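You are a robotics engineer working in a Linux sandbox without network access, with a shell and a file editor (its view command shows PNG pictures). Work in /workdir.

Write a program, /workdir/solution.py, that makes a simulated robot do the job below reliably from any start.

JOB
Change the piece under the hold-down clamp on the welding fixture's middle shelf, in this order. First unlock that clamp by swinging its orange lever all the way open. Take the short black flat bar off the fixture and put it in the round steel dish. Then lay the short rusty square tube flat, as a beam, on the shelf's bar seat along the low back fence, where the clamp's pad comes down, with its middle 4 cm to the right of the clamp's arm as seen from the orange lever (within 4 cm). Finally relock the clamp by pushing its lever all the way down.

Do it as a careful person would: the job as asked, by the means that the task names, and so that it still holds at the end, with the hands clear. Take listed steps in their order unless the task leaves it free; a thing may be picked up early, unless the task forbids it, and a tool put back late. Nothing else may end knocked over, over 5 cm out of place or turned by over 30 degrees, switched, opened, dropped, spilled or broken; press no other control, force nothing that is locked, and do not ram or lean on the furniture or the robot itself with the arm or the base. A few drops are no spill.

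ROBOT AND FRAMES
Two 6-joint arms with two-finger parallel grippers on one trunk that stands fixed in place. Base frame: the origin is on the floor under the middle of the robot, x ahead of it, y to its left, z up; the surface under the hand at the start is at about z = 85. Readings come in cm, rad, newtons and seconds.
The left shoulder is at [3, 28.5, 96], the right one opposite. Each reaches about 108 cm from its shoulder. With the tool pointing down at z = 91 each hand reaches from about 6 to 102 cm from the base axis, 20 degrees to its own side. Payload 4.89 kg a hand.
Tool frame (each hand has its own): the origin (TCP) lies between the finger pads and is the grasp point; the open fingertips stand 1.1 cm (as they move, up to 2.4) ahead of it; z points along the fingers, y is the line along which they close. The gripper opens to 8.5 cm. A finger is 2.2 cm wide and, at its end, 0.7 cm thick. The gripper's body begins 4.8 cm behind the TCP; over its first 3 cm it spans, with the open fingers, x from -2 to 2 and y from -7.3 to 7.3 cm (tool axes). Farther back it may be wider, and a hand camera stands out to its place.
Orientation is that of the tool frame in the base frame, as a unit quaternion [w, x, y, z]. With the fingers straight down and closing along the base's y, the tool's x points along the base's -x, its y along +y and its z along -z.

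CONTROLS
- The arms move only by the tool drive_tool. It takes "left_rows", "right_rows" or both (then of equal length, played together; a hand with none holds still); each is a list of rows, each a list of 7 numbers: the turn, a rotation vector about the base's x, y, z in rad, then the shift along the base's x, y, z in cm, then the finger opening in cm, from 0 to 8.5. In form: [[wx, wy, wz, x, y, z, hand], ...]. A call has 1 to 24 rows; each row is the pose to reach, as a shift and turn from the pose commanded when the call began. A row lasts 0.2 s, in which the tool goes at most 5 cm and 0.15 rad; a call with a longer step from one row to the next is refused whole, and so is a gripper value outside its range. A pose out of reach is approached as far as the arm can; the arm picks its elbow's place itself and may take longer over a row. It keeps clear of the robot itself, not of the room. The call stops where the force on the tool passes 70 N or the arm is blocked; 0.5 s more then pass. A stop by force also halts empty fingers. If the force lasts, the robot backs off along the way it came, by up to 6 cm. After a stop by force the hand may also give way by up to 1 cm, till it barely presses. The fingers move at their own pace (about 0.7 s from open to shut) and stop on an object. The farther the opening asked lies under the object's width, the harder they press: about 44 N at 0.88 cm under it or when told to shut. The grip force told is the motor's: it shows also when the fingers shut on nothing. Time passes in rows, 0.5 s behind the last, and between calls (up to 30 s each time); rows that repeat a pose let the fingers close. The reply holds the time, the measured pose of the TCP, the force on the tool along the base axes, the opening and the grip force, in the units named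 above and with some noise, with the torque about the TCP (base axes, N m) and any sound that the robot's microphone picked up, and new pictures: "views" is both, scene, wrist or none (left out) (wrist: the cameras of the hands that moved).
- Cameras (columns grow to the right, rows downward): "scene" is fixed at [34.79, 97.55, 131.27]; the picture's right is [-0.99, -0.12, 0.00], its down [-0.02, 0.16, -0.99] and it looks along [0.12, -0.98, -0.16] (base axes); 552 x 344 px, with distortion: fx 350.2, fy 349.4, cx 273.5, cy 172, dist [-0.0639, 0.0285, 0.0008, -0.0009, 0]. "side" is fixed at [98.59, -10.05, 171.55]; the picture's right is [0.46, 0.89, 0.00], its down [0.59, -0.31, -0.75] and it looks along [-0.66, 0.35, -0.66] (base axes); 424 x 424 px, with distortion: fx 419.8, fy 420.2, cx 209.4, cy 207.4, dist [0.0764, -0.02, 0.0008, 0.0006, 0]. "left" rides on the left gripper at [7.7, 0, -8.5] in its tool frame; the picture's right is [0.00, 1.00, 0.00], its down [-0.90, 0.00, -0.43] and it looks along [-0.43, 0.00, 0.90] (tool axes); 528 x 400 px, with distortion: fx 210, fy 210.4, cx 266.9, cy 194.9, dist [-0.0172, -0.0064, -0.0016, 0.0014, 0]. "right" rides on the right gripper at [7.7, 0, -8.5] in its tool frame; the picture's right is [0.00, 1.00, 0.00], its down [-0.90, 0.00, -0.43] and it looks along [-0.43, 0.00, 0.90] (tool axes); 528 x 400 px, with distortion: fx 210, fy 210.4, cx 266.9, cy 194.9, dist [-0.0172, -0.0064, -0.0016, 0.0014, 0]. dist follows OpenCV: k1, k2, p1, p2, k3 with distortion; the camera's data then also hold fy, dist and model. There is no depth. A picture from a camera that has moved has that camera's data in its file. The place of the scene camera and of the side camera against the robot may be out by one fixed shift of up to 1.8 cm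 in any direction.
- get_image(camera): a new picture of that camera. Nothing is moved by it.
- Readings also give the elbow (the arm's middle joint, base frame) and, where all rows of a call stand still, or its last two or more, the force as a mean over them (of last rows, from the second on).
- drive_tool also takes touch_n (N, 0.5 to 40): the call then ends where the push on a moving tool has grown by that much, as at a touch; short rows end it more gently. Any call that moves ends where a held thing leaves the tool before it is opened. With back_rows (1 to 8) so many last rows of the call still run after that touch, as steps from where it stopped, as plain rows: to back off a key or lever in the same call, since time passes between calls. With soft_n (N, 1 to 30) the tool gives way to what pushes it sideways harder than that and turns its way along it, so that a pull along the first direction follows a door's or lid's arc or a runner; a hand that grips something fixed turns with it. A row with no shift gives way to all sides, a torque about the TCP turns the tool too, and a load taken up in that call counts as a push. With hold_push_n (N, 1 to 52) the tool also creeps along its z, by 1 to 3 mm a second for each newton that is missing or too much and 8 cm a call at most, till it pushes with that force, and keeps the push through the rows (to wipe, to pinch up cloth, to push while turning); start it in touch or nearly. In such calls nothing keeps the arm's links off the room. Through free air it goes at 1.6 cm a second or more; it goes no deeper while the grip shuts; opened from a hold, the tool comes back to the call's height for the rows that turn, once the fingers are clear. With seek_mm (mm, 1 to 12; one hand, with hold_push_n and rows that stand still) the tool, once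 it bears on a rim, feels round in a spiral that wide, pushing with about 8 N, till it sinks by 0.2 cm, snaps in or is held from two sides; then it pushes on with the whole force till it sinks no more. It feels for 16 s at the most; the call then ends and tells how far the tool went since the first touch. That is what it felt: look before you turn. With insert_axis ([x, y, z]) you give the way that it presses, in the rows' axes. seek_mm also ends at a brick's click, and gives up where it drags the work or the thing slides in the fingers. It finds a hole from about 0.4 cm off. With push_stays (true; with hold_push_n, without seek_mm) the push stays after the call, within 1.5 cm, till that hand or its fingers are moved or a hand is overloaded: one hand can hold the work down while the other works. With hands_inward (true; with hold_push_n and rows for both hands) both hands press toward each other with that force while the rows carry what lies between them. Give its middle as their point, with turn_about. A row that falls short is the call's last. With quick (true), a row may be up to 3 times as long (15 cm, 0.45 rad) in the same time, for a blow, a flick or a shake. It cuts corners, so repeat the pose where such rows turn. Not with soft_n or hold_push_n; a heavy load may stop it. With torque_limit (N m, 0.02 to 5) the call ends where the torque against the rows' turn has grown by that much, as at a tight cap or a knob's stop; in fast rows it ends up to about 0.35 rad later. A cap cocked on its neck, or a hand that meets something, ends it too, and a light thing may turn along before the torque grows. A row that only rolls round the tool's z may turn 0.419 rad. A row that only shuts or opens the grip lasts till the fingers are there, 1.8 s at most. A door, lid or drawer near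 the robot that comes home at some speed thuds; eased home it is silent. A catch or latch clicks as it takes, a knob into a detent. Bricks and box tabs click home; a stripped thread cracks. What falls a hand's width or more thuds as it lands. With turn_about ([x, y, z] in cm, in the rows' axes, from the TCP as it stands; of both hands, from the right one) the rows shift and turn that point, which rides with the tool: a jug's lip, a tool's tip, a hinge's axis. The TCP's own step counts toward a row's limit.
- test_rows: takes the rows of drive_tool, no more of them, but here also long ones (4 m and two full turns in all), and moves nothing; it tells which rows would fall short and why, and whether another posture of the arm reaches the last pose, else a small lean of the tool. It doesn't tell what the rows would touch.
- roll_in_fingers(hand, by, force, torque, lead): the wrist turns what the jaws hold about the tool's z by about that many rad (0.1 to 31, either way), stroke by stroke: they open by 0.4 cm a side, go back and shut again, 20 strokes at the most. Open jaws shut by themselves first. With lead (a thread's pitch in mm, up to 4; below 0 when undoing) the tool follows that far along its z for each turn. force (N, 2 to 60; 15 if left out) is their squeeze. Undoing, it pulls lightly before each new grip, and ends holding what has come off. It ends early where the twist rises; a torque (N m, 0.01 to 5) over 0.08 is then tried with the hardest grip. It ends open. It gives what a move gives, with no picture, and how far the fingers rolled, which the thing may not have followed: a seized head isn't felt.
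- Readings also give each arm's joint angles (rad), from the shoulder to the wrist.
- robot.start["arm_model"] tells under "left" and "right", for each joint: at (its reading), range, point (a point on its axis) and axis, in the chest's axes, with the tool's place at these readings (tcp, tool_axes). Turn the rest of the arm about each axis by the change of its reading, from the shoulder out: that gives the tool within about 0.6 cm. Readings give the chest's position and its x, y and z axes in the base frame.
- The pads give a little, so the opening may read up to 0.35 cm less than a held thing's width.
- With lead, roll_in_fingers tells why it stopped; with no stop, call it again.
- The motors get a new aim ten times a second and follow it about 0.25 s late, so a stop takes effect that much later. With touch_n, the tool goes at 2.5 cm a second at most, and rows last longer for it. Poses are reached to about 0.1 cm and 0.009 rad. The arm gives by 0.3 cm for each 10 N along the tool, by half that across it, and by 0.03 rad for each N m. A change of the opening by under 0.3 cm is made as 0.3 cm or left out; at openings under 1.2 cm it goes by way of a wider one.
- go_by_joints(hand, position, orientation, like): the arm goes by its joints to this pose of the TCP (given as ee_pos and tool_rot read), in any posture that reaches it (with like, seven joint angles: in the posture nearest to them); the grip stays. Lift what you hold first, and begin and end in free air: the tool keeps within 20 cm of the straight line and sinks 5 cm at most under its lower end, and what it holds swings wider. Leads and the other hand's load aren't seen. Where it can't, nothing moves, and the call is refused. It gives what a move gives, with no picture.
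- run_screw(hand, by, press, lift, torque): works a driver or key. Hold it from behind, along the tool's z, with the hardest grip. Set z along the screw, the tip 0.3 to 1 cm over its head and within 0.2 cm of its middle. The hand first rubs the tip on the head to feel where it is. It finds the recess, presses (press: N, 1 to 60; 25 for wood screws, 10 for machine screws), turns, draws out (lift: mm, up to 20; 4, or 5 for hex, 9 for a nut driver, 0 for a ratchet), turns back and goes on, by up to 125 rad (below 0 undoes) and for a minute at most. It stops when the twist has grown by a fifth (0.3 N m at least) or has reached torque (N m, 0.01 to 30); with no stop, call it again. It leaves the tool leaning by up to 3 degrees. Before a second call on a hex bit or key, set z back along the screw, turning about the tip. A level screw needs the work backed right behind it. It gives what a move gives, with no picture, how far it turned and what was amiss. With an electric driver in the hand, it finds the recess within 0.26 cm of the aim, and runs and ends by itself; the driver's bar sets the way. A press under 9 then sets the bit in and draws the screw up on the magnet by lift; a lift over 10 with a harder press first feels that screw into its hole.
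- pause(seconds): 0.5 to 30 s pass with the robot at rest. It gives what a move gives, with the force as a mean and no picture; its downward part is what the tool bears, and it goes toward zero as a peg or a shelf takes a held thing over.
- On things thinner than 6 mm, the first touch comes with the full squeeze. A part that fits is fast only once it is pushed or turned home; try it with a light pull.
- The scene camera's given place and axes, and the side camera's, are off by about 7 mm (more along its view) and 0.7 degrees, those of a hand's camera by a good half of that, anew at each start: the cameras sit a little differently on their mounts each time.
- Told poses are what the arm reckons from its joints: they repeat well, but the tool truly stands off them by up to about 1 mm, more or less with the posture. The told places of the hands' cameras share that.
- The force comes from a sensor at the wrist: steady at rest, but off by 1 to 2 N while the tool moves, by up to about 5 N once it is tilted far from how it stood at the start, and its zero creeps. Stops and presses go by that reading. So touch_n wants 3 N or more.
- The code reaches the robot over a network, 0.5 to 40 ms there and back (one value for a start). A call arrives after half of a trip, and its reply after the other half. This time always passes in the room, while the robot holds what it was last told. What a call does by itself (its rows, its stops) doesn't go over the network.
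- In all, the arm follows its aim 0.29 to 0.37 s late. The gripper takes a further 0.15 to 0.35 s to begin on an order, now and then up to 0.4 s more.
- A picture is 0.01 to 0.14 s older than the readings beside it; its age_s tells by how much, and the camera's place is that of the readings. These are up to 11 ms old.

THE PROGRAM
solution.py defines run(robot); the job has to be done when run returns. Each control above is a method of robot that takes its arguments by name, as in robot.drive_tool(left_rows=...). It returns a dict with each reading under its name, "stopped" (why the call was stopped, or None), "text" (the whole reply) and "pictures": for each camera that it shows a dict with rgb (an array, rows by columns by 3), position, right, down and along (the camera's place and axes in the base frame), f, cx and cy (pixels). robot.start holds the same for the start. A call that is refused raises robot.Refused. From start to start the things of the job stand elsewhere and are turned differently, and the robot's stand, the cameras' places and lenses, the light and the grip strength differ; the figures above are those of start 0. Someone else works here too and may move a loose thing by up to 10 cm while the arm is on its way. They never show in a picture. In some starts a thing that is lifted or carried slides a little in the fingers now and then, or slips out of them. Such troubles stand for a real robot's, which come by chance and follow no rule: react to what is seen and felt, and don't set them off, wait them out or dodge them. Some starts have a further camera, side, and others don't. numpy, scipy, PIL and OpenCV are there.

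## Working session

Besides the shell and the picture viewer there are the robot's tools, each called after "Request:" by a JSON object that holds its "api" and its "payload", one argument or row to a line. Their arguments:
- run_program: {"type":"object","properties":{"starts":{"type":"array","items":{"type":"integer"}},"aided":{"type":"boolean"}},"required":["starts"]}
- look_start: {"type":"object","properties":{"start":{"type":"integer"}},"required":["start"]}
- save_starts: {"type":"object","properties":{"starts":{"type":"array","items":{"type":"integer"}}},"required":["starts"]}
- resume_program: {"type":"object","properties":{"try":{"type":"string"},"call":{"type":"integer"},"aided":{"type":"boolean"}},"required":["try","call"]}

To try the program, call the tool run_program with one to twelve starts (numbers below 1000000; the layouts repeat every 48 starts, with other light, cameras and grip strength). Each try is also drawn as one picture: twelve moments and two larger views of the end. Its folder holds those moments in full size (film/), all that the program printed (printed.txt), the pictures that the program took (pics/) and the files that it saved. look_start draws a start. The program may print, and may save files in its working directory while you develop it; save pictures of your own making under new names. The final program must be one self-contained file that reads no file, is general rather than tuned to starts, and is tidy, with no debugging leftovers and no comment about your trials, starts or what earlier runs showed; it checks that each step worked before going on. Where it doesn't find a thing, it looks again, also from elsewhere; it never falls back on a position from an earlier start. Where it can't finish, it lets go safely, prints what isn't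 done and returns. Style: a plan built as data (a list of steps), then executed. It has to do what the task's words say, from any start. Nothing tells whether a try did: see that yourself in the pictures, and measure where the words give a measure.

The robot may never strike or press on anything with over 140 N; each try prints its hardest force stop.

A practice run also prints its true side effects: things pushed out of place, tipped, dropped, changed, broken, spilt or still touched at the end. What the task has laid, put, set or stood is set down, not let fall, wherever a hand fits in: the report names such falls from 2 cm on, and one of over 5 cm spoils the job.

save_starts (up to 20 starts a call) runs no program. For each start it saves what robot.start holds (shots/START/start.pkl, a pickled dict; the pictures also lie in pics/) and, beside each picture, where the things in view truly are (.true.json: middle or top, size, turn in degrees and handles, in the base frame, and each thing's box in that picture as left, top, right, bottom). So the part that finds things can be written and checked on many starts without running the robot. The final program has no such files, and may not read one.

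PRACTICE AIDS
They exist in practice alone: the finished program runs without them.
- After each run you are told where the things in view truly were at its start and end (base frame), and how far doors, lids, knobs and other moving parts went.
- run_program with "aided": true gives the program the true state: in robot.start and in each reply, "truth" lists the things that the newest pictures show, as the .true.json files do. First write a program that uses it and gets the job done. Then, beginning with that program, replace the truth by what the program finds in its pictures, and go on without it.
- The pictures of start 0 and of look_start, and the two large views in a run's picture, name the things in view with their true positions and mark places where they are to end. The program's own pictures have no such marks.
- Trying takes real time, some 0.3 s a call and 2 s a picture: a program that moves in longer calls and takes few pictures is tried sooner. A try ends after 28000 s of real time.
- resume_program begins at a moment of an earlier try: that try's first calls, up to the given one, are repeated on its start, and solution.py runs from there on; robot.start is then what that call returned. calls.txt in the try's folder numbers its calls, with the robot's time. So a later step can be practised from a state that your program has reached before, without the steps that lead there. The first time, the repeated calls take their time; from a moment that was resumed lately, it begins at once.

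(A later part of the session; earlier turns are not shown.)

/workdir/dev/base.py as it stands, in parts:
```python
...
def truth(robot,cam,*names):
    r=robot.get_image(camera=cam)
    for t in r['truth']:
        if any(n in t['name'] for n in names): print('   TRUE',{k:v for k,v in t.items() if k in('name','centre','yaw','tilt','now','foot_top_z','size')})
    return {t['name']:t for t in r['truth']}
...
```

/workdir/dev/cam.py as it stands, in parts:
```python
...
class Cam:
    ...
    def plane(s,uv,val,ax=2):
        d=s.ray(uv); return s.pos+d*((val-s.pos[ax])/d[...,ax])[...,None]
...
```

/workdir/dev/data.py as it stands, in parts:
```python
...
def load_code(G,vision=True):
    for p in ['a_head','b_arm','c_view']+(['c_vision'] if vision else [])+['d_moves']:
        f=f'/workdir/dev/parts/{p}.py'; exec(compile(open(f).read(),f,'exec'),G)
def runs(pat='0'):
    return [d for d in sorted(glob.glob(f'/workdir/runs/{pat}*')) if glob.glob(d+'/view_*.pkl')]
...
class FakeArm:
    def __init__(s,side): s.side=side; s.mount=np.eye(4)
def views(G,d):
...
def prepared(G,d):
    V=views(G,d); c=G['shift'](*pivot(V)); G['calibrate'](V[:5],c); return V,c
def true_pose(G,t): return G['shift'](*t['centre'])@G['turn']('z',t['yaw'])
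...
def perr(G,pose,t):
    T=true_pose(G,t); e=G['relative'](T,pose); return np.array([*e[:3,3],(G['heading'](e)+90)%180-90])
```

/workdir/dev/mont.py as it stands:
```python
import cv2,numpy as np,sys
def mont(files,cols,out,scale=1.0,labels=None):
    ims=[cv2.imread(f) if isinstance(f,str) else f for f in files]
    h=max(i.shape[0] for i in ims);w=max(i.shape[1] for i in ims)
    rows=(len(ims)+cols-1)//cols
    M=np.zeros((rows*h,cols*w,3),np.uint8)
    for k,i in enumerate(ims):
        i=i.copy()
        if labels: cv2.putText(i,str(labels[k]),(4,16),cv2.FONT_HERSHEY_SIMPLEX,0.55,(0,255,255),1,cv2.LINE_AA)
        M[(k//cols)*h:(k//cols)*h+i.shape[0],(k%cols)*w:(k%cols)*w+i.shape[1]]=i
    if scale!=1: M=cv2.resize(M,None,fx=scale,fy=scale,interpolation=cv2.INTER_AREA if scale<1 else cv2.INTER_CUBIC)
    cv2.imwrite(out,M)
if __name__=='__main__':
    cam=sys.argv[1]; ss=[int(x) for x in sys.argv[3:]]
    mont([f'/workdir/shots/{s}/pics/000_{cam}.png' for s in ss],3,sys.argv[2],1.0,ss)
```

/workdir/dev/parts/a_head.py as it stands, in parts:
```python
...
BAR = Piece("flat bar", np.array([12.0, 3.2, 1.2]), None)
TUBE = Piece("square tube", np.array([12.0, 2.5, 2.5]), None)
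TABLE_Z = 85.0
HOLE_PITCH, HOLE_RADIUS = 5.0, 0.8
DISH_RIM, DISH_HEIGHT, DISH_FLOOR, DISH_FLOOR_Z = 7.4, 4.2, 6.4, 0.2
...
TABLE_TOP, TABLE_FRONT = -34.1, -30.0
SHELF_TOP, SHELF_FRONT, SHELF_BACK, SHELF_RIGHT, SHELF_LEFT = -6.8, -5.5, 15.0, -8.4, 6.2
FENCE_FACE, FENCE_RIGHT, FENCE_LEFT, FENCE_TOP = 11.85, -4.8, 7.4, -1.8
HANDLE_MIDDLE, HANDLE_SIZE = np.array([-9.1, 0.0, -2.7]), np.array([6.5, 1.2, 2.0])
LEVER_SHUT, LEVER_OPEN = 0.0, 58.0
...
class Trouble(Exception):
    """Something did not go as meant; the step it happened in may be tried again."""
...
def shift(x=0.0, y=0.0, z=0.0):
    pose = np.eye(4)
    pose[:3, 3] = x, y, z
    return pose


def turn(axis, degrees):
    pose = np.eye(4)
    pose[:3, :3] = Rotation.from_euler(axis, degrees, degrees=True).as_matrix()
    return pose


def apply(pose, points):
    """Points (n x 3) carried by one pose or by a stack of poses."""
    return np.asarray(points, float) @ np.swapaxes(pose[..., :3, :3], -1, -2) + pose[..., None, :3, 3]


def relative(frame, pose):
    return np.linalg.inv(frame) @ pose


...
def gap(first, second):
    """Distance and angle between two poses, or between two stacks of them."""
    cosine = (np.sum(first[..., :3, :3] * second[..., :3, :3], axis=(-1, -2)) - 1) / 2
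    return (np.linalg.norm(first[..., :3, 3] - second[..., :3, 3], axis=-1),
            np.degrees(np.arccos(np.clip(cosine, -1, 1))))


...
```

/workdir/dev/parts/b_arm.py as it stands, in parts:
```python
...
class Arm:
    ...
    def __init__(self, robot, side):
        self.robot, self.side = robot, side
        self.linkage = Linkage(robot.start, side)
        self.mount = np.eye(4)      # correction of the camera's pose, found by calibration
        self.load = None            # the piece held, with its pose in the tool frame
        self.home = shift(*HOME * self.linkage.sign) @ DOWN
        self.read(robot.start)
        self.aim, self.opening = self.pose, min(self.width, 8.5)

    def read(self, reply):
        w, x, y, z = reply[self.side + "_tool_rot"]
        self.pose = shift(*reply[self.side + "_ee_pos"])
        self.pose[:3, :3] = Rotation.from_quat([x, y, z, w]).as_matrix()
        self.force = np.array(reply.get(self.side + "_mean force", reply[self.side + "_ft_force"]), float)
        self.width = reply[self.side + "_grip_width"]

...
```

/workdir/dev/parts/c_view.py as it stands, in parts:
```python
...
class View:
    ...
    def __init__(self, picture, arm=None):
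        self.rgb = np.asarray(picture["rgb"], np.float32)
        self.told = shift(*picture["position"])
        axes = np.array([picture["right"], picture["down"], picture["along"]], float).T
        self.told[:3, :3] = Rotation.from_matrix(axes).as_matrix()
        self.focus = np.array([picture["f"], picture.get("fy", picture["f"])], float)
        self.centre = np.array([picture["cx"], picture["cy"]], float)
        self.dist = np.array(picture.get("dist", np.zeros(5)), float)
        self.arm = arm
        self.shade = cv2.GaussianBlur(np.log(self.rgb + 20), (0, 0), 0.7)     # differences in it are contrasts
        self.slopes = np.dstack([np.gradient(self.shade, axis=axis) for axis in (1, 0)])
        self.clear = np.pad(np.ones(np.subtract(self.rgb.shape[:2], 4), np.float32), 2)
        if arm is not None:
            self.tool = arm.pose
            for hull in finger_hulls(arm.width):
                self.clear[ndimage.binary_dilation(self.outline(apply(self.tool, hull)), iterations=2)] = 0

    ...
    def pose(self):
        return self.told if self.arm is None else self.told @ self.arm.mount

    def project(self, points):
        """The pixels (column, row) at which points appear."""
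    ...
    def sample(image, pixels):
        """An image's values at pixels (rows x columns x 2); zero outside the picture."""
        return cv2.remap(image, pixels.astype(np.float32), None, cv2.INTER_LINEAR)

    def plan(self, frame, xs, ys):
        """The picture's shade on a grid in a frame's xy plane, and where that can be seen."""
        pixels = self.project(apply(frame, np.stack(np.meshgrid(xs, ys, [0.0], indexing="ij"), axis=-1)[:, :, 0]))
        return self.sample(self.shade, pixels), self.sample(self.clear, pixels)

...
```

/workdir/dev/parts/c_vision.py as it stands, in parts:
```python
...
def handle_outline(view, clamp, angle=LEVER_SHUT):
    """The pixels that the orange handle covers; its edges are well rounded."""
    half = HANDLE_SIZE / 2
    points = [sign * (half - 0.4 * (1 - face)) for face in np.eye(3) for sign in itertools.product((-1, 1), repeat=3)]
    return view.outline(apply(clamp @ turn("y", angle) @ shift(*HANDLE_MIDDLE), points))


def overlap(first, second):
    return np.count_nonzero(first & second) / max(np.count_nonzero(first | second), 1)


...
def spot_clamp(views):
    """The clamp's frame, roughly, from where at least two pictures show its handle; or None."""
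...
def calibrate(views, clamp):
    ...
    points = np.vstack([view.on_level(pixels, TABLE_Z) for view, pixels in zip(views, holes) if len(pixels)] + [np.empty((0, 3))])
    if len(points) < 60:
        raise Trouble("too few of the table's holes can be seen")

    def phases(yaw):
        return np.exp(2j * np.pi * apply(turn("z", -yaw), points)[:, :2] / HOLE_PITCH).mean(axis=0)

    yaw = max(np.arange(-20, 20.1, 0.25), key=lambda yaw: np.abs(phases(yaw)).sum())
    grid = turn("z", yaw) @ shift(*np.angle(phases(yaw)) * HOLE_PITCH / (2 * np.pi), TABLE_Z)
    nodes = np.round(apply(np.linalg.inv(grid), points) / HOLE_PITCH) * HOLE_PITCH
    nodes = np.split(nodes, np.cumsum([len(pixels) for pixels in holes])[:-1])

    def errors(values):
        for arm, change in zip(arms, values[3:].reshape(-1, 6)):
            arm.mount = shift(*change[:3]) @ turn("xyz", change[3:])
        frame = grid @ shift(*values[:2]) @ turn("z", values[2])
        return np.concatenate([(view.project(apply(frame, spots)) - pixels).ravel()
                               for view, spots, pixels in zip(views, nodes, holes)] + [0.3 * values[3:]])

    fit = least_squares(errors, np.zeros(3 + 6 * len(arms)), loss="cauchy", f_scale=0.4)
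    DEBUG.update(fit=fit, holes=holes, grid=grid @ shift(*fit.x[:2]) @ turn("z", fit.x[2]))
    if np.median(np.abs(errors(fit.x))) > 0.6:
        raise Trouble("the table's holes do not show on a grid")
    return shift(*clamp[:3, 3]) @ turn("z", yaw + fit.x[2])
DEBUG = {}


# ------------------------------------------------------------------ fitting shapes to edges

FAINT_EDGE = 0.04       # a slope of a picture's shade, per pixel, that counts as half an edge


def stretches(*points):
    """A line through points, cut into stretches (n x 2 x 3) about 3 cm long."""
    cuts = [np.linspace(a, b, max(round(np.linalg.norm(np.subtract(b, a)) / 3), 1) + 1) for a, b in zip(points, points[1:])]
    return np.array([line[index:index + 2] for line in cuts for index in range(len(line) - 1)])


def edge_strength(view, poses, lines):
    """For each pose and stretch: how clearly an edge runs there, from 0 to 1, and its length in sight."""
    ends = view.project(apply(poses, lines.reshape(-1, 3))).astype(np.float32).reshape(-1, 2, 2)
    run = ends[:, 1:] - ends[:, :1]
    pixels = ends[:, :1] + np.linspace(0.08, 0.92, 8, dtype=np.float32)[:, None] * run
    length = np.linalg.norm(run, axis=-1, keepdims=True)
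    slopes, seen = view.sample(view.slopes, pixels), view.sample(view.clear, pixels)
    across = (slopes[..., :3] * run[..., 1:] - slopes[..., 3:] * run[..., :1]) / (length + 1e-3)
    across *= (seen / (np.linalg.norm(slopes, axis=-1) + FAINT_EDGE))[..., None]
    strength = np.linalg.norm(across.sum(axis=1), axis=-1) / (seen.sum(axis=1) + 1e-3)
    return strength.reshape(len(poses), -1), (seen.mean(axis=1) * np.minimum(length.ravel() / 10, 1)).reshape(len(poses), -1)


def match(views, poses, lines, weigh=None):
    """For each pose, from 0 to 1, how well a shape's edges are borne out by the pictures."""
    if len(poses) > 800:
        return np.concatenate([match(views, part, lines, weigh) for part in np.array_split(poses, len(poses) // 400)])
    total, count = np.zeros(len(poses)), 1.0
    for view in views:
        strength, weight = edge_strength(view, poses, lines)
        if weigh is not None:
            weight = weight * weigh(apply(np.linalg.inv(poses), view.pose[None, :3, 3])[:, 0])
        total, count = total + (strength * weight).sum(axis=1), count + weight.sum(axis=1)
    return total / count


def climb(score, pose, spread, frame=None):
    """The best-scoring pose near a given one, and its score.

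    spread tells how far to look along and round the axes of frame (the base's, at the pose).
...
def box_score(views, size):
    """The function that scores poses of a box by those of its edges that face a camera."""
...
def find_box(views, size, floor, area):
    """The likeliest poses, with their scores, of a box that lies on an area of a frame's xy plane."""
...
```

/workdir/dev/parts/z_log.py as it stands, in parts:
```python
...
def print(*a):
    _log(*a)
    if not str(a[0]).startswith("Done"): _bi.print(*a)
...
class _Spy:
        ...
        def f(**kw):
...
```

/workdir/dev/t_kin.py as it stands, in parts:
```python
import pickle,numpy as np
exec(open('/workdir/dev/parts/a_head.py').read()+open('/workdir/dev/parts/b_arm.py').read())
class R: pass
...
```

```bash
cd /workdir; cat > dev/t7.py <<'E'
import sys,json,time; sys.path.insert(0,'/workdir/dev')
from data import *
G=globals(); load_code(G)
def feats(V,size,pose,ref):
    l,w,h=size; P=pose[None]
    def m(lines,weigh=None): return match(V,P,np.vstack(lines),weigh)[0]
    ends=m([stretches((x,-w/2,h/2),(x,w/2,h/2)) for x in (-l/2,l/2)])
    sides=[m([stretches((-l/2,y,h/2),(l/2,y,h/2))]) for y in (-w/2,w/2)]
    ext=m([stretches((s*(l/2+.6),y,h/2),(s*(l/2+3.6),y,h/2)) for s in (-1,1) for y in (-w/2,w/2)])
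    pts=apply(pose,[(x,y,h/2) for x in np.linspace(-5.3,5.3,16) for y in (-w/2+.6,0,w/2-.6)])
    cl=[];sh=[]
    for v in V:
        px=v.project(pts)[None]; ok=v.sample(v.clear,px)[0]>.9
        g=np.linalg.norm(v.sample(v.slopes,px)[0],axis=-1)[ok]; cl+=list(g/(g+.04)); sh+=list(v.sample(v.shade,px)[0][ok]-ref)
    s=np.mean(sh,0) if sh else np.zeros(3)
    return np.array([box_score(V,size)(P)[0],min(sides),max(sides),ends,ext,np.mean(cl),s.mean(),s[0]-s[1:].mean(),np.std(np.mean(sh,1))])
done=set(); print('        all  smin smax ends ext  clut brig tint sd')
for d in runs()[::-1]:
    if d.split('_')[-1] in done: continue
    done.add(d.split('_')[-1])
    V,c=prepared(G,d)
    sh,seen=V[3].plan(c@shift(z=TABLE_TOP),np.arange(-29,-1,.5),np.arange(-50,35,.5)); ref=np.median(sh[seen>.9],0)
    T=true_pose(G,V[4].r['known']['rusty tube end']); T=climb(box_score(V[2:5],TUBE.size),T,LEVEL/2)[0]
    print('tube',feats(V[2:5],TUBE.size,T,ref))
    R=find_box(V[2:5],TUBE.size,c@shift(z=TABLE_TOP),(-30,-4,-55,45)); R.sort(key=lambda r:-r[1])
    for p,s in [r for r in R if gap(r[0],T)[0]>5][:1]: print('   F',feats(V[2:5],TUBE.size,p,ref),relative(c,p)[:2,3].round())
    T=true_pose(G,V[6].r['known']['flat bar']); print(' bar',feats(V[5:7],BAR.size,T,ref))
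    if len(done)>5: break
E
python dev/t7.py
```

```text
        all  smin smax ends ext  clut brig tint sd
tube [ 0.54  0.34  0.66  0.42  0.21  0.35 -0.06  0.06  0.07]
   F [ 0.46  0.31  0.49  0.54  0.2   0.53  0.45 -0.04  0.49] [-18. -46.]
 bar [ 0.59  0.35  0.77  0.29  0.21  0.45 -0.25 -0.07  0.27]
tube [ 0.54  0.48  0.64  0.49  0.16  0.39 -0.08  0.06  0.08]
   F [ 0.48  0.28  0.48  0.54  0.14  0.56  0.32 -0.02  0.37] [-19. -23.]
 bar [ 0.58  0.4   0.73  0.36  0.22  0.47 -0.34 -0.07  0.24]
tube [ 0.57  0.51  0.58  0.52  0.21  0.39 -0.04  0.05  0.1 ]
   F [ 0.44  0.35  0.62  0.08  0.33  0.47 -0.25  0.02  0.29] [-28. -58.]
 bar [ 0.61  0.32  0.79  0.3   0.21  0.48 -0.29 -0.07  0.29]
tube [ 0.65  0.54  0.62  0.48  0.16  0.39 -0.04  0.05  0.09]
   F [ 0.47  0.23  0.57  0.12  0.26  0.46 -0.16  0.04  0.21] [-29. -58.]
 bar [ 0.62  0.46  0.78  0.2   0.26  0.51 -0.28 -0.08  0.27]
tube [ 0.57  0.48  0.7   0.59  0.2   0.42 -0.03  0.04  0.06]
 bar [ 0.61  0.34  0.79  0.25  0.22  0.5  -0.31 -0.09  0.27]
tube [ 0.61  0.46  0.78  0.61  0.24  0.34 -0.07  0.05  0.09]
   F [ 0.48  0.25  0.58  0.06  0.23  0.43 -0.14  0.04  0.24] [-28. -58.]
 bar [ 0.56  0.44  0.75  0.24  0.28  0.54 -0.21 -0.08  0.26]
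```

```bash
cd /workdir; python - <<'E'
p='/workdir/dev/parts/c_vision.py'; s=open(p).read()
s=s[:s.index("# ------------------------------------------------------------------ fitting shapes to edges")]
s=s.replace('''    if np.median(np.abs(errors(fit.x))) > 0.6:
        raise Trouble("the table's holes do not show on a grid")
''','''    if np.median(np.abs(errors(fit.x))) > 0.6:
        raise Trouble("the table's holes do not show on a grid")
    for arm in arms:
        arm.table_tone = np.median(np.vstack([
            view.sample(view.tone, view.project(apply(grid, spots + (2.5, 0, 0)))[None])[0]
            for view, spots in zip(views, nodes) if view.arm is arm and len(spots)] or [arm.table_tone]), axis=0)
''')
s+='''# ------------------------------------------------------------------ fitting shapes to edges

FAINT_EDGE = 0.05       # a slope of a picture's shade, per pixel, that counts as half an edge
LEVEL = np.array([0.2, 0.2, 0, 0, 0, 2.0])      # the spread of the search for a thing on a known level


def stretches(*points):
    """A line through points, cut into stretches (n x 2 x 3) about 3 cm long."""
    cuts = [np.linspace(a, b, max(round(np.linalg.norm(np.subtract(b, a)) / 3), 1) + 1)
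            for a, b in zip(points, points[1:])]
    return np.array([line[index:index + 2] for line in cuts for index in range(len(line) - 1)])


def edge_strength(view, poses, lines):
    """For each pose and stretch: how clearly an edge runs there, and how well it can be seen, both up to 1."""
    ends = view.project(apply(poses, lines.reshape(-1, 3))).astype(np.float32).reshape(len(poses), -1, 2, 2)
    run = ends[:, :, 1:] - ends[:, :, :1]
    pixels = ends[:, :, :1] + np.linspace(0.08, 0.92, 8, dtype=np.float32)[:, None] * run
    length = np.linalg.norm(run, axis=-1, keepdims=True)
    slopes, seen = view.sample(view.slopes, pixels), view.sample(view.clear, pixels)
    across = (slopes[..., :3] * run[..., 1:] - slopes[..., 3:] * run[..., :1]) / (length + 1e-3)
    across *= (seen / (np.linalg.norm(slopes, axis=-1) + FAINT_EDGE))[..., None]
    return (np.linalg.norm(across.sum(axis=2), axis=-1) / (seen.sum(axis=2) + 1e-3),
            seen.mean(axis=2) * np.minimum(length[..., 0, 0] / 10, 1))


def match(views, poses, lines, weigh=lambda cameras: 1.0):
    """For each pose, how well the pictures bear out a shape's edges; weigh(cameras) tells which count."""
    if len(poses) > 2000:
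        return np.concatenate([match(views, part, lines, weigh) for part in np.array_split(poses, len(poses) // 1000)])
    total, count, least = np.zeros(len(poses)), 0.0, 1.0
    for view in views:
        strength, seen = edge_strength(view, poses, lines)
        weights = weigh(apply(np.linalg.inv(poses), view.pose[None, :3, 3])[:, 0]) * np.ones_like(seen)
        total += (strength * seen * weights).sum(axis=1)
        count += (seen * np.maximum(weights, 0)).sum(axis=1)
        least = np.maximum(least, 0.7 * np.maximum(weights, 0).sum(axis=1))
    return total / np.maximum(count, least)


def climb(score, pose, spread, frame=None):
    """The best-scoring pose near a given one, and its score.

    spread tells how far to look along and round the axes of frame (the base's, at the pose).
    """
    random = np.random.default_rng(0)
    frame = shift(*pose[:3, 3]) if frame is None else frame
    for scale in 0.75 ** np.arange(10):
        steps = np.vstack([np.zeros(6), random.normal(size=(30 * np.count_nonzero(spread), 6)) * spread * scale])
        nudges = np.tile(np.eye(4), (len(steps), 1, 1))
        nudges[:, :3, :3] = Rotation.from_rotvec(steps[:, 3:], degrees=True).as_matrix()
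        nudges[:, :3, 3] = steps[:, :3]
        poses = frame @ nudges @ relative(frame, pose)
        scores = score(poses)
        pose = poses[scores.argmax()]
    return pose, scores.max()


def lattice(frame, area, steps, yaws=(0,)):
    """Poses all over an area (x from, x to, y from, y to) of a frame's xy plane."""
    low, high = np.reshape(area, (2, 2)).T
    reach = np.linalg.norm(high - low) / 2
    grid = np.stack(np.meshgrid(*(np.arange(-reach, reach, step) for step in steps), [0.0]), axis=-1).reshape(-1, 3)
    stacks = []
    for yaw in yaws:
        points = apply(shift(*(low + high) / 2) @ turn("z", yaw), grid)
        points = points[((points[:, :2] > low) & (points[:, :2] < high)).all(axis=1)]
        stacks.append(np.tile(frame @ turn("z", yaw), (len(points), 1, 1)))
        stacks[-1][:, :3, 3] = apply(frame, points)
    return np.concatenate(stacks)


def best_apart(poses, scores, count):
    """The best-scoring poses, leaving out those close to a better one."""
    poses, chosen = poses[np.argsort(-scores)[:200 * count]], []
    while len(poses) and len(chosen) < count:
        chosen.append(poses[0])
        poses = poses[(gap(poses, poses[0])[0] > 1.0) | (np.abs(poses[:, :3, 0] @ poses[0, :3, 0]) < 0.985)]
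    return chosen


# ------------------------------------------------------------------ finding the loose things

TONES = {BAR.name: (-0.35, -0.07), TUBE.name: (-0.05, 0.06)}    # brightness and redness, against the table's
TONE_SPREAD = np.array([0.3, 0.04])


def box_edges(views, size):
    """The function that scores poses of a box by its edges, which must not run on past its ends."""
    lines, faces, worth = [], [], []
    for axis, signs in itertools.product(range(3), itertools.product((-1, 1), repeat=2)):
        face, way = np.insert(signs, axis, 0), np.eye(3)[axis]
        middle, half = face * size / 2, size[axis] / 2
        spans = [(-half, half, 1.5)] if axis else [(-half, half, 1.0), (-half - 3, -half - 0.5, -0.5), (half + 0.5, half + 3, -0.5)]
        for first, last, weight in spans:
            for line in stretches(middle + first * way, middle + last * way):
                lines.append(line)
                faces.append(face)
                worth.append(weight)

    def weigh(cameras):
        facing = (cameras[:, None] * np.array(faces) > size / 2).sum(axis=-1)
        return np.array([0.0, 1.0, 0.6])[facing] * worth

    return lambda poses: match(views, poses, np.array(lines), weigh)


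def likeness(views, poses, piece):
    """For each pose, how much of the top face has the piece's colour."""
    length, width, height = piece.size
    spots = [(x * (length / 2 - 0.6), y * (width / 2 - 0.5), height / 2) for x in np.linspace(-1, 1, 9) for y in (-1, 1)]
    total, count = np.zeros(len(poses)), 1.0
    for view in views:
        pixels = view.project(apply(poses, spots))
        errors = (view.sample(view.tone, pixels) - view.arm.table_tone - TONES[piece.name]) / TONE_SPREAD
        seen = view.sample(view.clear, pixels)
        total, count = total + (seen * np.exp(-0.5 * (errors ** 2).sum(axis=-1))).sum(axis=1), count + seen.sum(axis=1)
    return total / count


def find_box(views, piece, floor, area):
    """The likeliest poses, with their scores, of a piece that lies on an area of a frame's xy plane."""
    _, width, height = piece.size
    edges = box_edges(views, piece.size)

    def score(poses):
        return edges(poses) * np.sqrt(likeness(views, poses, piece))

    sides = np.vstack([stretches((-4.5, y, height / 2), (4.5, y, height / 2)) for y in (-width / 2, width / 2)])
    poses = lattice(floor @ shift(z=height / 2), area, (2.5, 0.3), range(0, 180, 4))
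    alike = likeness(views, poses, piece)
    poses, alike = poses[alike > 0.3], alike[alike > 0.3]
    rough = best_apart(poses, match(views, poses, sides) * np.sqrt(alike), 60)
    if not rough:
        return []
    slid = np.array([pose @ shift(x) for pose in rough for x in np.arange(-4, 4.1, 0.25)])
    return [climb(score, pose, LEVEL) for pose in best_apart(slid, score(slid), 6)]
'''
open(p,'w').write(s)
p='/workdir/dev/parts/c_view.py'; s=open(p).read()
s=s.replace('''        self.clear = np.pad(''','''        self.tone = cv2.GaussianBlur(self.shade @ np.float32([[2, 6], [2, -3], [2, -3]]) / 6, (0, 0), 1.2)
        self.clear = np.pad(''')
s=s.replace('''        """An image's values at pixels (rows x columns x 2); zero outside the picture."""
        return cv2.remap(image, pixels.astype(np.float32), None, cv2.INTER_LINEAR)
''','''        """An image's values at pixels; zero outside the picture."""
        flat = np.resize(pixels.astype(np.float32), (pixels.size // 2000 + 1, 1000, 2))
        values = cv2.remap(image, flat, None, cv2.INTER_LINEAR).reshape(-1, *image.shape[2:])
        return values[:pixels.size // 2].reshape(pixels.shape[:-1] + image.shape[2:])
''')
open(p,'w').write(s)
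p='/workdir/dev/parts/b_arm.py'; s=open(p).read()
s=s.replace('''        self.load = None            # the piece held''','''        self.table_tone = np.array([4.5, 0.06])     # how bright and how red the table is to that camera
        self.load = None            # the piece held''')
open(p,'w').write(s)
E
sed -i 's/s.side=side; s.mount=np.eye(4)/s.side=side; s.mount=np.eye(4); s.table_tone=np.array([4.5,.06])/' dev/data.py
cat > dev/t4.py <<'E'
import sys,json,time; sys.path.insert(0,'/workdir/dev')
from data import *
G=globals(); load_code(G)
done=set()
def rep(R,t,c,far):
    R.sort(key=lambda r:-r[1])
    if not R: return 'none'
    if t is None: return '%.2f %s'%(R[0][1],relative(c,R[0][0])[:2,3].round())
    return f"{perr(G,R[0][0],t)} {R[0][1]:.2f} "+' '.join(f"{s:.2f}{relative(c,p)[:2,3].round()}" for p,s in [r for r in R if gap(r[0],R[0][0])[0]>far][:1])
for d in runs()[::-1]:
    if d.split('_')[-1] in done: continue
    done.add(d.split('_')[-1])
    V,c=prepared(G,d); t0=time.time(); K=V[6].r['known']; tab=c@shift(z=TABLE_TOP); sh=c@shift(z=SHELF_TOP)
    print(d[14:],'tube',rep(find_box(V[2:5],TUBE,tab,(-30,0,-55,45)),K['rusty tube end'],c,5),'%.1fs'%(time.time()-t0),'| nobar',rep(find_box(V[2:5],BAR,tab,(-30,0,-55,45)),None,c,5))
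    print('      bar',rep(find_box(V[5:7],BAR,sh,(-5,12,-10,6)),K['flat bar'],c,1),'| notube',rep(find_box(V[5:7],TUBE,sh,(-5,12,-10,6)),None,c,5))
E
export OMP_NUM_THREADS=1 OPENBLAS_NUM_THREADS=1; python dev/t4.py
```

```text
014_start5 tube [-0.01 -0.01 -0.05  1.35] 0.44 0.31[-29. -52.] 3.7s | nobar 0.28 [-1. -7.]
      bar [ 0.    0.12 -0.    0.59] 0.42 0.35[ 9. -5.] | notube 0.28 [2. 2.]
014_start3 tube [-0.13  0.28 -0.05  0.26] 0.47 0.39[-29. -57.] 3.6s | nobar 0.28 [-1. -6.]
      bar [-0.02 -0.01 -0.    2.08] 0.43  | notube 0.27 [4. 4.]
014_start18 tube [-0.1  -0.04 -0.05 -1.55] 0.50 0.34[-29. -57.] 3.4s | nobar 0.29 [ -1. -11.]
      bar [-0.07  0.1  -0.    1.17] 0.43 0.34[ 9. -3.] | notube 0.28 [1. 2.]
014_start13 tube [-0.14 -0.   -0.05  0.73] 0.57  3.3s | nobar 0.30 [-0. -9.]
      bar [ 0.14 -0.03 -0.   -0.31] 0.44 0.37[ 9. -5.] | notube 0.26 [-0.  1.]
012_start47 tube [ 0.06  0.3  -0.05  0.87] 0.52  3.4s | nobar 0.30 [ -1. -11.]
      bar [-0.17  0.13 -0.    0.3 ] 0.45 0.41[ 9. -5.] | notube 0.27 [1. 2.]
012_start29 tube [ 0.02 -0.01 -0.05  2.3 ] 0.53 0.37[-29. -57.] 3.3s | nobar 0.29 [-0. -7.]
      bar [-0.28  0.11 -0.    1.8 ] 0.41 0.34[ 9. -5.] | notube 0.30 [1. 2.]
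012_start11 tube [-0.01  0.01 -0.05  0.74] 0.53  3.6s | nobar 0.28 [-1. -6.]
      bar [-0.08  0.13 -0.    1.26] 0.42  | notube 0.30 [1. 2.]
011_start32 tube [-0.12 -0.06 -0.05  0.48] 0.49  3.3s | nobar 0.30 [-1. -6.]
      bar [-0.05 -0.02 -0.   -0.77] 0.44 0.34[ 9. -2.] | notube 0.27 [ 3. -2.]
010_start0 tube [ 0.02 -0.04 -0.05  0.3 ] 0.50 0.28[-2. 40.] 3.4s | nobar 0.29 [-1. -6.]
      bar [-0.12  0.12 -0.    1.31] 0.43 0.37[ 9. -5.] | notube 0.26 [1. 0.]
```

```bash
cd /workdir; cat >> dev/parts/c_vision.py <<'E'


def find_dish(views, room, guess=None):
    """The pose of the dish's foot, or None."""
    ring = np.array([(np.cos(angle), np.sin(angle), 0) for angle in np.linspace(0, 2 * np.pi, 25)])
    rim = stretches(*ring * DISH_RIM + (0, 0, DISH_HEIGHT - 0.1))
    poses = lattice(room.clamp @ shift(z=TABLE_TOP), (TABLE_FRONT + 3, -5, -55, 45), (0.3, 0.3))

    def score(poses):
        return match(views, poses, rim)

    found = [climb(score, pose, LEVEL * (1, 1, 0, 0, 0, 0)) for pose in best_apart(poses, score(poses), 4)]
    DEBUG["dish"] = found
    pose, best = max(found, key=lambda entry: entry[1])
    return pose if best > 0.4 else None


def fit_lever(views, clamp):
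    """The lever's angle, or None if its handle does not show."""
    angles = np.arange(LEVER_SHUT - 5, LEVER_OPEN + 6, 0.5)
    scores = np.zeros(len(angles))
    for view in views:
        orange = view.orange()
        outlines = [handle_outline(view, clamp, angle) & (view.clear > 0) for angle in angles]
        orange &= ndimage.binary_dilation(np.any(outlines, axis=0), iterations=3)
        scores += np.array([overlap(orange, outline) for outline in outlines]) / len(views)
    DEBUG["lever"] = scores.max(), angles[scores.argmax()]


def fit_clamp(views, rough):
    def level(z, *points):
        return stretches(*[(x, y, z) for x, y in points])

    lines = np.vstack([
        level(SHELF_TOP, (7, SHELF_RIGHT), (SHELF_FRONT, SHELF_RIGHT), (SHELF_FRONT, -2.5)),
        level(SHELF_TOP + 0.25, (3.2, -1.2), (3.2, -2.6), (-4.6, -2.6), (-4.6, -1.2)),
        level(FENCE_TOP, (FENCE_FACE, FENCE_RIGHT), (FENCE_FACE, -1.5)),
        stretches((FENCE_FACE, FENCE_RIGHT, FENCE_TOP), (FENCE_FACE, FENCE_RIGHT, SHELF_TOP))])
    return lines
E
cat > dev/t8.py <<'E'
import sys,json,time; sys.path.insert(0,'/workdir/dev')
from data import *
from types import SimpleNamespace as NS
G=globals(); load_code(G)
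done=set()
for d in runs()[::-1]:
    if d.split('_')[-1] in done: continue
    done.add(d.split('_')[-1])
    V,c=prepared(G,d); t0=time.time(); K=V[6].r['known']; room=NS(clamp=c)
    find_dish(V[2:5],room); F=sorted(DEBUG['dish'],key=lambda r:-r[1]); t=K['steel parts dish']
    s=spot_clamp(V[5:7]); lines=fit_clamp(V,c)
    e,sc=climb(lambda p:match(V[5:7],p,lines),c,np.array([.15,.15,0,0,0,0])); e3,sc3=climb(lambda p:match(V[5:7],p,lines),c,np.array([.15,.15,.15,0,0,0]))
    L=[]
    for v in V[5:]:
        if 'middle clamp lever' in v.truth:
            fit_lever([v],c)
            if DEBUG['lever'][0]>.3: L.append('%.0f:%.1f(%.2f)'%(v.truth['middle clamp lever']['now'],DEBUG['lever'][1],DEBUG['lever'][0]))
    print(d[14:],'dish',F[0][0][:2,3]-t['centre'][:2],t['yaw'],np.array([f[1] for f in F[:3]]),'spot',None if s is None else (s-c)[:2,3],'edges',(e-c)[:2,3],'%.2f'%sc,(e3-c)[:3,3]); print('     ',' '.join(L[:8]))
E
export OMP_NUM_THREADS=1 OPENBLAS_NUM_THREADS=1; python dev/t8.py
```

```text
014_start5 dish [ 0.37 -0.04] -109.0 [0.7  0.7  0.61] spot [-0.36  0.09] edges [-0.21  0.17] 0.64 [-0.34  0.14  0.18]
      -0:0.0(0.96) -0:0.5(0.90) 58:58.0(0.90) -0:0.5(0.93)
014_start3 dish [ 0.12 -0.08] 141.0 [0.7  0.7  0.66] spot [-0.56  0.16] edges [-0.3   0.12] 0.59 [-0.35  0.05  0.21]
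      -0:0.0(0.97) -0:0.0(0.94) 58:58.0(0.93) 58:57.0(0.97) -0:0.5(0.95)
014_start18 dish [ 0.26 -0.02] -164.0 [0.71 0.71 0.71] spot [-0.32  0.08] edges [0.01 0.23] 0.63 [-0.38  0.15  0.26]
      -0:1.0(0.95) -0:0.0(0.90) 58:58.0(0.92) -0:0.5(0.94)
014_start13 dish [ 0.24 -0.08] -126.0 [0.72 0.69 0.69] spot [-0.2   0.08] edges [-0.08  0.22] 0.61 [-0.28  0.15  0.24]
      -0:0.5(0.96) -0:0.5(0.92) 58:58.0(0.92) -0:1.0(0.93)
012_start47 dish [ 0.01 -0.27] -145.0 [0.76 0.73 0.72] spot [-0.49  0.17] edges [-0.29  0.35] 0.63 [-0.37  0.32  0.16]
      -0:1.0(0.95) -0:0.0(0.91) 58:57.5(0.92) 58:58.0(0.96) 58:57.5(0.95) -0:0.5(0.95)
012_start29 dish [0.54 0.11] 81.0 [0.72 0.69 0.69] spot [0.04 0.16] edges [0.01 0.34] 0.65 [-0.11  0.3   0.21]
      -0:1.0(0.95) -0:2.0(0.84) 58:58.5(0.88) 58:60.0(0.94) 58:60.5(0.94) 58:59.0(0.93)
012_start11 dish [ 0.27 -0.22] -104.0 [0.74 0.74 0.65] spot [-0.38  0.1 ] edges [-0.15  0.22] 0.64 [-0.28  0.16  0.2 ]
      -0:0.0(0.94) -0:0.5(0.89) 58:58.0(0.93) 58:59.0(0.95) -0:1.5(0.91)
011_start32 dish [ 0.12 -0.1 ] 83.0 [0.71 0.71 0.66] spot [-0.37  0.24] edges [-0.24  0.39] 0.60 [-0.38  0.21  0.28]
      -0:2.5(0.93) -0:0.0(0.90) 58:57.5(0.92) 58:58.0(0.94) -0:0.5(0.93)
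010_start0 dish [0.26 0.03] -80.0 [0.73 0.73 0.68] spot [-0.37  0.17] edges [-0.2   0.35] 0.63 [-0.32  0.2   0.29]
      -0:1.0(0.95) -0:0.5(0.90) 58:58.0(0.93) 58:58.0(0.95) -0:1.5(0.92)
```

```bash
cd /workdir; python - <<'E'
p='/workdir/dev/parts/c_vision.py'; s=open(p).read()
s=s.replace("shift(*np.angle(phases(yaw)) * HOLE_PITCH / (2 * np.pi), TABLE_Z)","shift(*np.angle(phases(yaw)) * HOLE_PITCH / (2 * np.pi), TABLE_Z - HOLE_DEPTH)")
s=s.replace("DEBUG = {}","DEBUG = {}; HOLE_DEPTH = 0.0")
open(p,'w').write(s)
E
cat > dev/t9.py <<'E'
import sys,json,time; sys.path.insert(0,'/workdir/dev')
from data import *
from types import SimpleNamespace as NS
G=globals(); load_code(G)
ring=np.array([(np.cos(a),np.sin(a),0) for a in np.linspace(0,2*np.pi,25)]); rim=stretches(*ring*DISH_RIM+(0,0,DISH_HEIGHT-.1))
for HOLE_DEPTH in (0,.15,.3):
  done=set(); A=[]
  for d in runs()[::-1]:
    if d.split('_')[-1] in done: continue
    done.add(d.split('_')[-1])
    V,c=prepared(G,d); K=V[6].r['known']; S3=np.array([.15,.15,.15,0,0,0]); S4=np.array([.15,.15,.15,0,0,1])
    lines=fit_clamp(V,c); e=climb(lambda p:match(V[5:7],p,lines),c,S3)[0]-c
    T=true_pose(G,K['flat bar']); b=climb(box_edges(V[5:8],BAR.size),T,S4)[0]-T
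    T=true_pose(G,K['rusty tube end']); T[2,3]=86.25; t=climb(box_edges(V[2:5],TUBE.size),T,S4)[0]-T
    T=shift(*K['steel parts dish']['centre'][:2],85); di=climb(lambda p:match(V[2:5],p,rim),T,S3)[0]-T
    A.append([*e[:3,3],*b[:3,3],*t[:3,3],*di[:3,3],np.median(np.abs(DEBUG['fit'].fun))])
  A=np.array(A); print(HOLE_DEPTH,'clamp bar tube dish\n mean',A.mean(0),'\n   sd',A.std(0))
E
export OMP_NUM_THREADS=1 OPENBLAS_NUM_THREADS=1; python dev/t9.py
```

```text
0 clamp bar tube dish
 mean [-0.31  0.19  0.23  0.24  0.11 -0.13 -0.04 -0.01 -0.11  0.2  -0.06  0.04  0.15] 
   sd [0.08 0.08 0.04 0.1  0.05 0.13 0.12 0.04 0.1  0.1  0.14 0.15 0.01]
0.15 clamp bar tube dish
 mean [-0.23  0.2   0.11  0.3   0.15 -0.22 -0.03 -0.03 -0.23  0.2  -0.02 -0.01  0.15] 
   sd [0.08 0.09 0.07 0.11 0.06 0.12 0.12 0.05 0.11 0.14 0.13 0.18 0.01]
0.3 clamp bar tube dish
 mean [-0.13  0.25 -0.07  0.35  0.19 -0.3  -0.02 -0.06 -0.35  0.2  -0.02 -0.2   0.15] 
   sd [0.08 0.08 0.09 0.12 0.06 0.12 0.13 0.06 0.11 0.18 0.12 0.16 0.01]
```

```bash
cd /workdir; cat > dev/t10.py <<'E'
import sys,json,time; sys.path.insert(0,'/workdir/dev')
from data import *
G=globals(); load_code(G)
done=set(); D=[]
for d in runs()[::-1]:
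    if d.split('_')[-1] in done: continue
    done.add(d.split('_')[-1]); D.append(prepared(G,d))
ims=[]; ppc=24
for z in (SHELF_TOP,FENCE_TOP):
  for k in (5,6,7):
    xs=np.arange(-8,16,1/ppc); ys=np.arange(-12,9,1/ppc)
    im=np.mean([np.exp(V[k].plan(c@shift(z=z),xs,ys)[0])-20 for V,c in D],0).clip(0,255)
    im=np.ascontiguousarray((255*(im/255)**(1/1.6))[...,::-1].astype(np.uint8))
    for a in range(-8,16):
        for b in range(-12,9): cv2.circle(im,(int((b+12)*ppc),int((a+8)*ppc)),2 if a%5==0 and b%5==0 else 0,(0,255,0),-1)
    ims.append(im)
mont(ims,3,'dev/m1.png')
E
export OMP_NUM_THREADS=1 OPENBLAS_NUM_THREADS=1; python dev/t10.py
```

```text
(no output)
```

View /workdir/dev/m1.png

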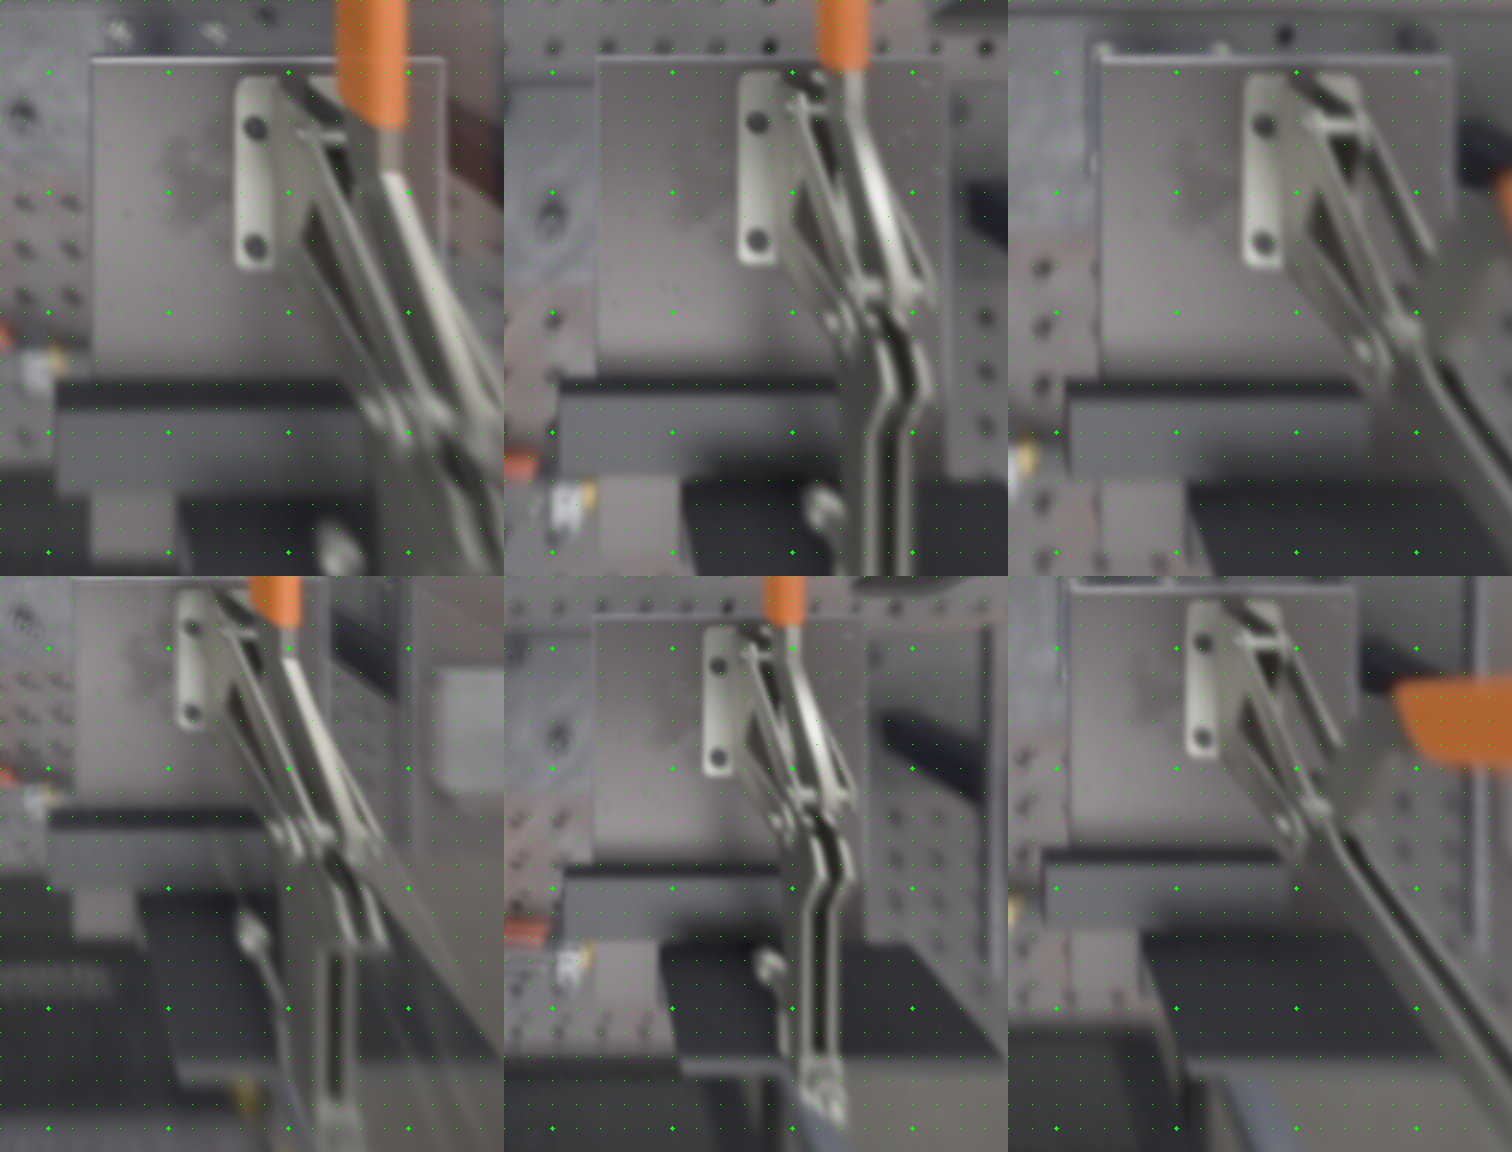

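```bash
cd /workdir; cat > dev/t11.py <<'E'
import sys,json,time; sys.path.insert(0,'/workdir/dev')
from data import *
G=globals(); load_code(G)
D=[prepared(G,d) for d in runs() if d[14:17] in('010','012','014') or '32' in d]
print({(float(v.focus[0]),float(v.centre[0])) for V,c in D for v in V})
VS=[(v,c) for V,c in D for v in V[5:] if v.load is None and np.linalg.norm(relative(c,v.pose)[:3,3]-(4,-3,-6.8))<33 and relative(c,v.pose)[2,3]>0]
print(len(VS))
def scan(name,a,b,ax,sel=lambda v:True,R=.7):
    L=stretches(a,b); ds=np.arange(-R,R+.01,.05); out=[]
    P=np.array([shift(*(np.eye(3)[ax]*u+(0,0,w))) for u in ds for w in ds]); tot=np.zeros(len(P)); n=0
    for v,c in VS:
        if not sel(v): continue
        s,w=edge_strength(v,c@P,L); tot+=(s*w).sum(1); n+=w.sum(1)
    S=tot/(n+1); k=S.argmax(); S2=S.reshape(len(ds),-1)
    print(name,'best',np.array(a)[[ax,2]]+P[k][[ax,2],3],'%.2f'%S[k],'at nominal z: %.2f %.2f'%(a[ax]+ds[S2[:,len(ds)//2].argmax()],S2[:,len(ds)//2].max()))
home=lambda v:'flat bar' in v.truth and abs(v.truth['flat bar']['centre'][1]-v.r['known']['middle clamp lever']['pivot'][1]+3.8)<.15 and v.truth['flat bar']['centre'][2]>112
scan('front',(-5.6,-8,-6.8),(-5.6,-2.5,-6.8),0); scan('right',(-5,-8.2,-6.8),(6,-8.2,-6.8),1); scan('left',(-5,6.6,-6.8),(6,6.6,-6.8),1)
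scan('bar near top',(7.5,-9,-5.6),(7.5,-2,-5.6),0,home,.5); scan('bar near foot',(7.5,-8,-6.8),(7.5,-2,-6.8),0,home,.5); scan('bar far top',(10.7,-9,-5.6),(10.7,-4,-5.6),0,home,.5); scan('bar end',(7.7,-9.8,-5.6),(10.5,-9.8,-5.6),1,home,.5)
scan('fence top',(11.9,-4,-1.8),(11.9,-1,-1.8),0); scan('fence foot',(11.9,-4,-6.8),(11.9,2,-6.8),0); scan('fence back',(12.6,-4,-1.8),(12.6,-1,-1.8),0,R=.4)
scan('base side',(-4.5,-2.2,-6.6),(3,-2.2,-6.6),1); scan('base back',(3.1,-2.1,-6.6),(3.1,-.8,-6.6),0);scan('base front',(-4.9,-2.1,-6.6),(-4.9,-.6,-6.6),0,R=.4)
L=stretches((11.95,-4.6,-6.5),(11.95,-4.6,-2)); P=np.array([shift(u,w) for u in np.arange(-.6,.61,.05) for w in np.arange(-.6,.61,.05)]); S=sum((lambda s,w:(s*w).sum(1))(*edge_strength(v,c@P,L)) for v,c in VS); print('fence end',P[S.argmax()][:2,3]+(11.95,-4.6))
# handle
def iou(p):
    global HANDLE_MIDDLE,HANDLE_SIZE
    HANDLE_MIDDLE=p[:3]; HANDLE_SIZE=p[3:]; return np.mean([overlap(o,handle_outline(v,c,a)&(v.clear>0)) for v,c,a,o in H])
H=[]
for v,c in VS[::2]:
    a=v.r['known']['middle clamp lever']['now']; o=v.orange()&ndimage.binary_dilation(handle_outline(v,c,a),iterations=8)
    if o.sum()>400: H.append((v,c,a,o))
p=np.r_[HANDLE_MIDDLE,HANDLE_SIZE]; b=iou(p); print(len(H),b)
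for st in (.1,.1,.1,.05,.05):
    for k in range(6):
        for s in (-st,st):
            q=p+np.eye(6)[k]*s; x=iou(q)
            if x>b: p,b=q,x
print(p,b)
E
export OMP_NUM_THREADS=1 OPENBLAS_NUM_THREADS=1; python dev/t11.py
```

```text
bash:  4276 Killed                     python dev/t11.py
```

```bash
cd /workdir; python - <<'E'
p='dev/t11.py'; s=open(p).read()
a=s.index("D=[prepared"); b=s.index("print(len(VS))")
s=s[:a]+'''VS=[];F=set()
for d in runs():
    if not(d[14:17] in('012','014') or '32' in d or '010_start0' in d) or '012_start3' in d or '012_start13' in d: continue
    V,c=prepared(G,d); F|={(float(v.focus[0]),float(v.centre[0])) for v in V}
    VS+=[(v,c) for v in V[5:] if v.load is None and np.linalg.norm(relative(c,v.pose)[:3,3]-(4,-3,-6.8))<33 and relative(c,v.pose)[2,3]>0][:8]; del V
print(F)
'''+s[b:]
open(p,'w').write(s)
E
export OMP_NUM_THREADS=1 OPENBLAS_NUM_THREADS=1; python dev/t11.py; free -g | head -2
```

```text
{(210.0, 266.9)}
59
front best [-5.5 -6.6] 0.70 at nominal z: -5.50 0.65
right best [-8.  -7.3] 0.58 at nominal z: -8.05 0.55
left best [ 6.55 -6.7 ] 0.51 at nominal z: 6.65 0.51
bar near top best [ 7.5 -5.6] 0.80 at nominal z: 7.50 0.80
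bar near foot best [ 7.45 -6.6 ] 0.79 at nominal z: 7.50 0.77
bar far top best [10.65 -5.45] 0.36 at nominal z: 10.75 0.35
bar end best [-9.6 -5.6] 0.63 at nominal z: -9.60 0.63
fence top best [11.9 -1.7] 0.85 at nominal z: 12.00 0.84
fence foot best [11.65 -6.3 ] 0.55 at nominal z: 11.85 0.51
fence back best [12.2  -1.95] 0.77 at nominal z: 12.20 0.72
base side best [-2.4  -6.45] 0.82 at nominal z: -2.35 0.81
base back best [ 2.85 -6.5 ] 0.73 at nominal z: 2.90 0.71
base front best [-5.1 -6.5] 0.77 at nominal z: -5.05 0.75
fence end [12.25 -4.75]
17 0.8895575699373726
[-9.05  0.1  -2.7   6.6   1.1   2.  ] 0.9132582543168088
               total        used        free      shared  buff/cache   available
Mem:               3           0           3           0           0           3
```

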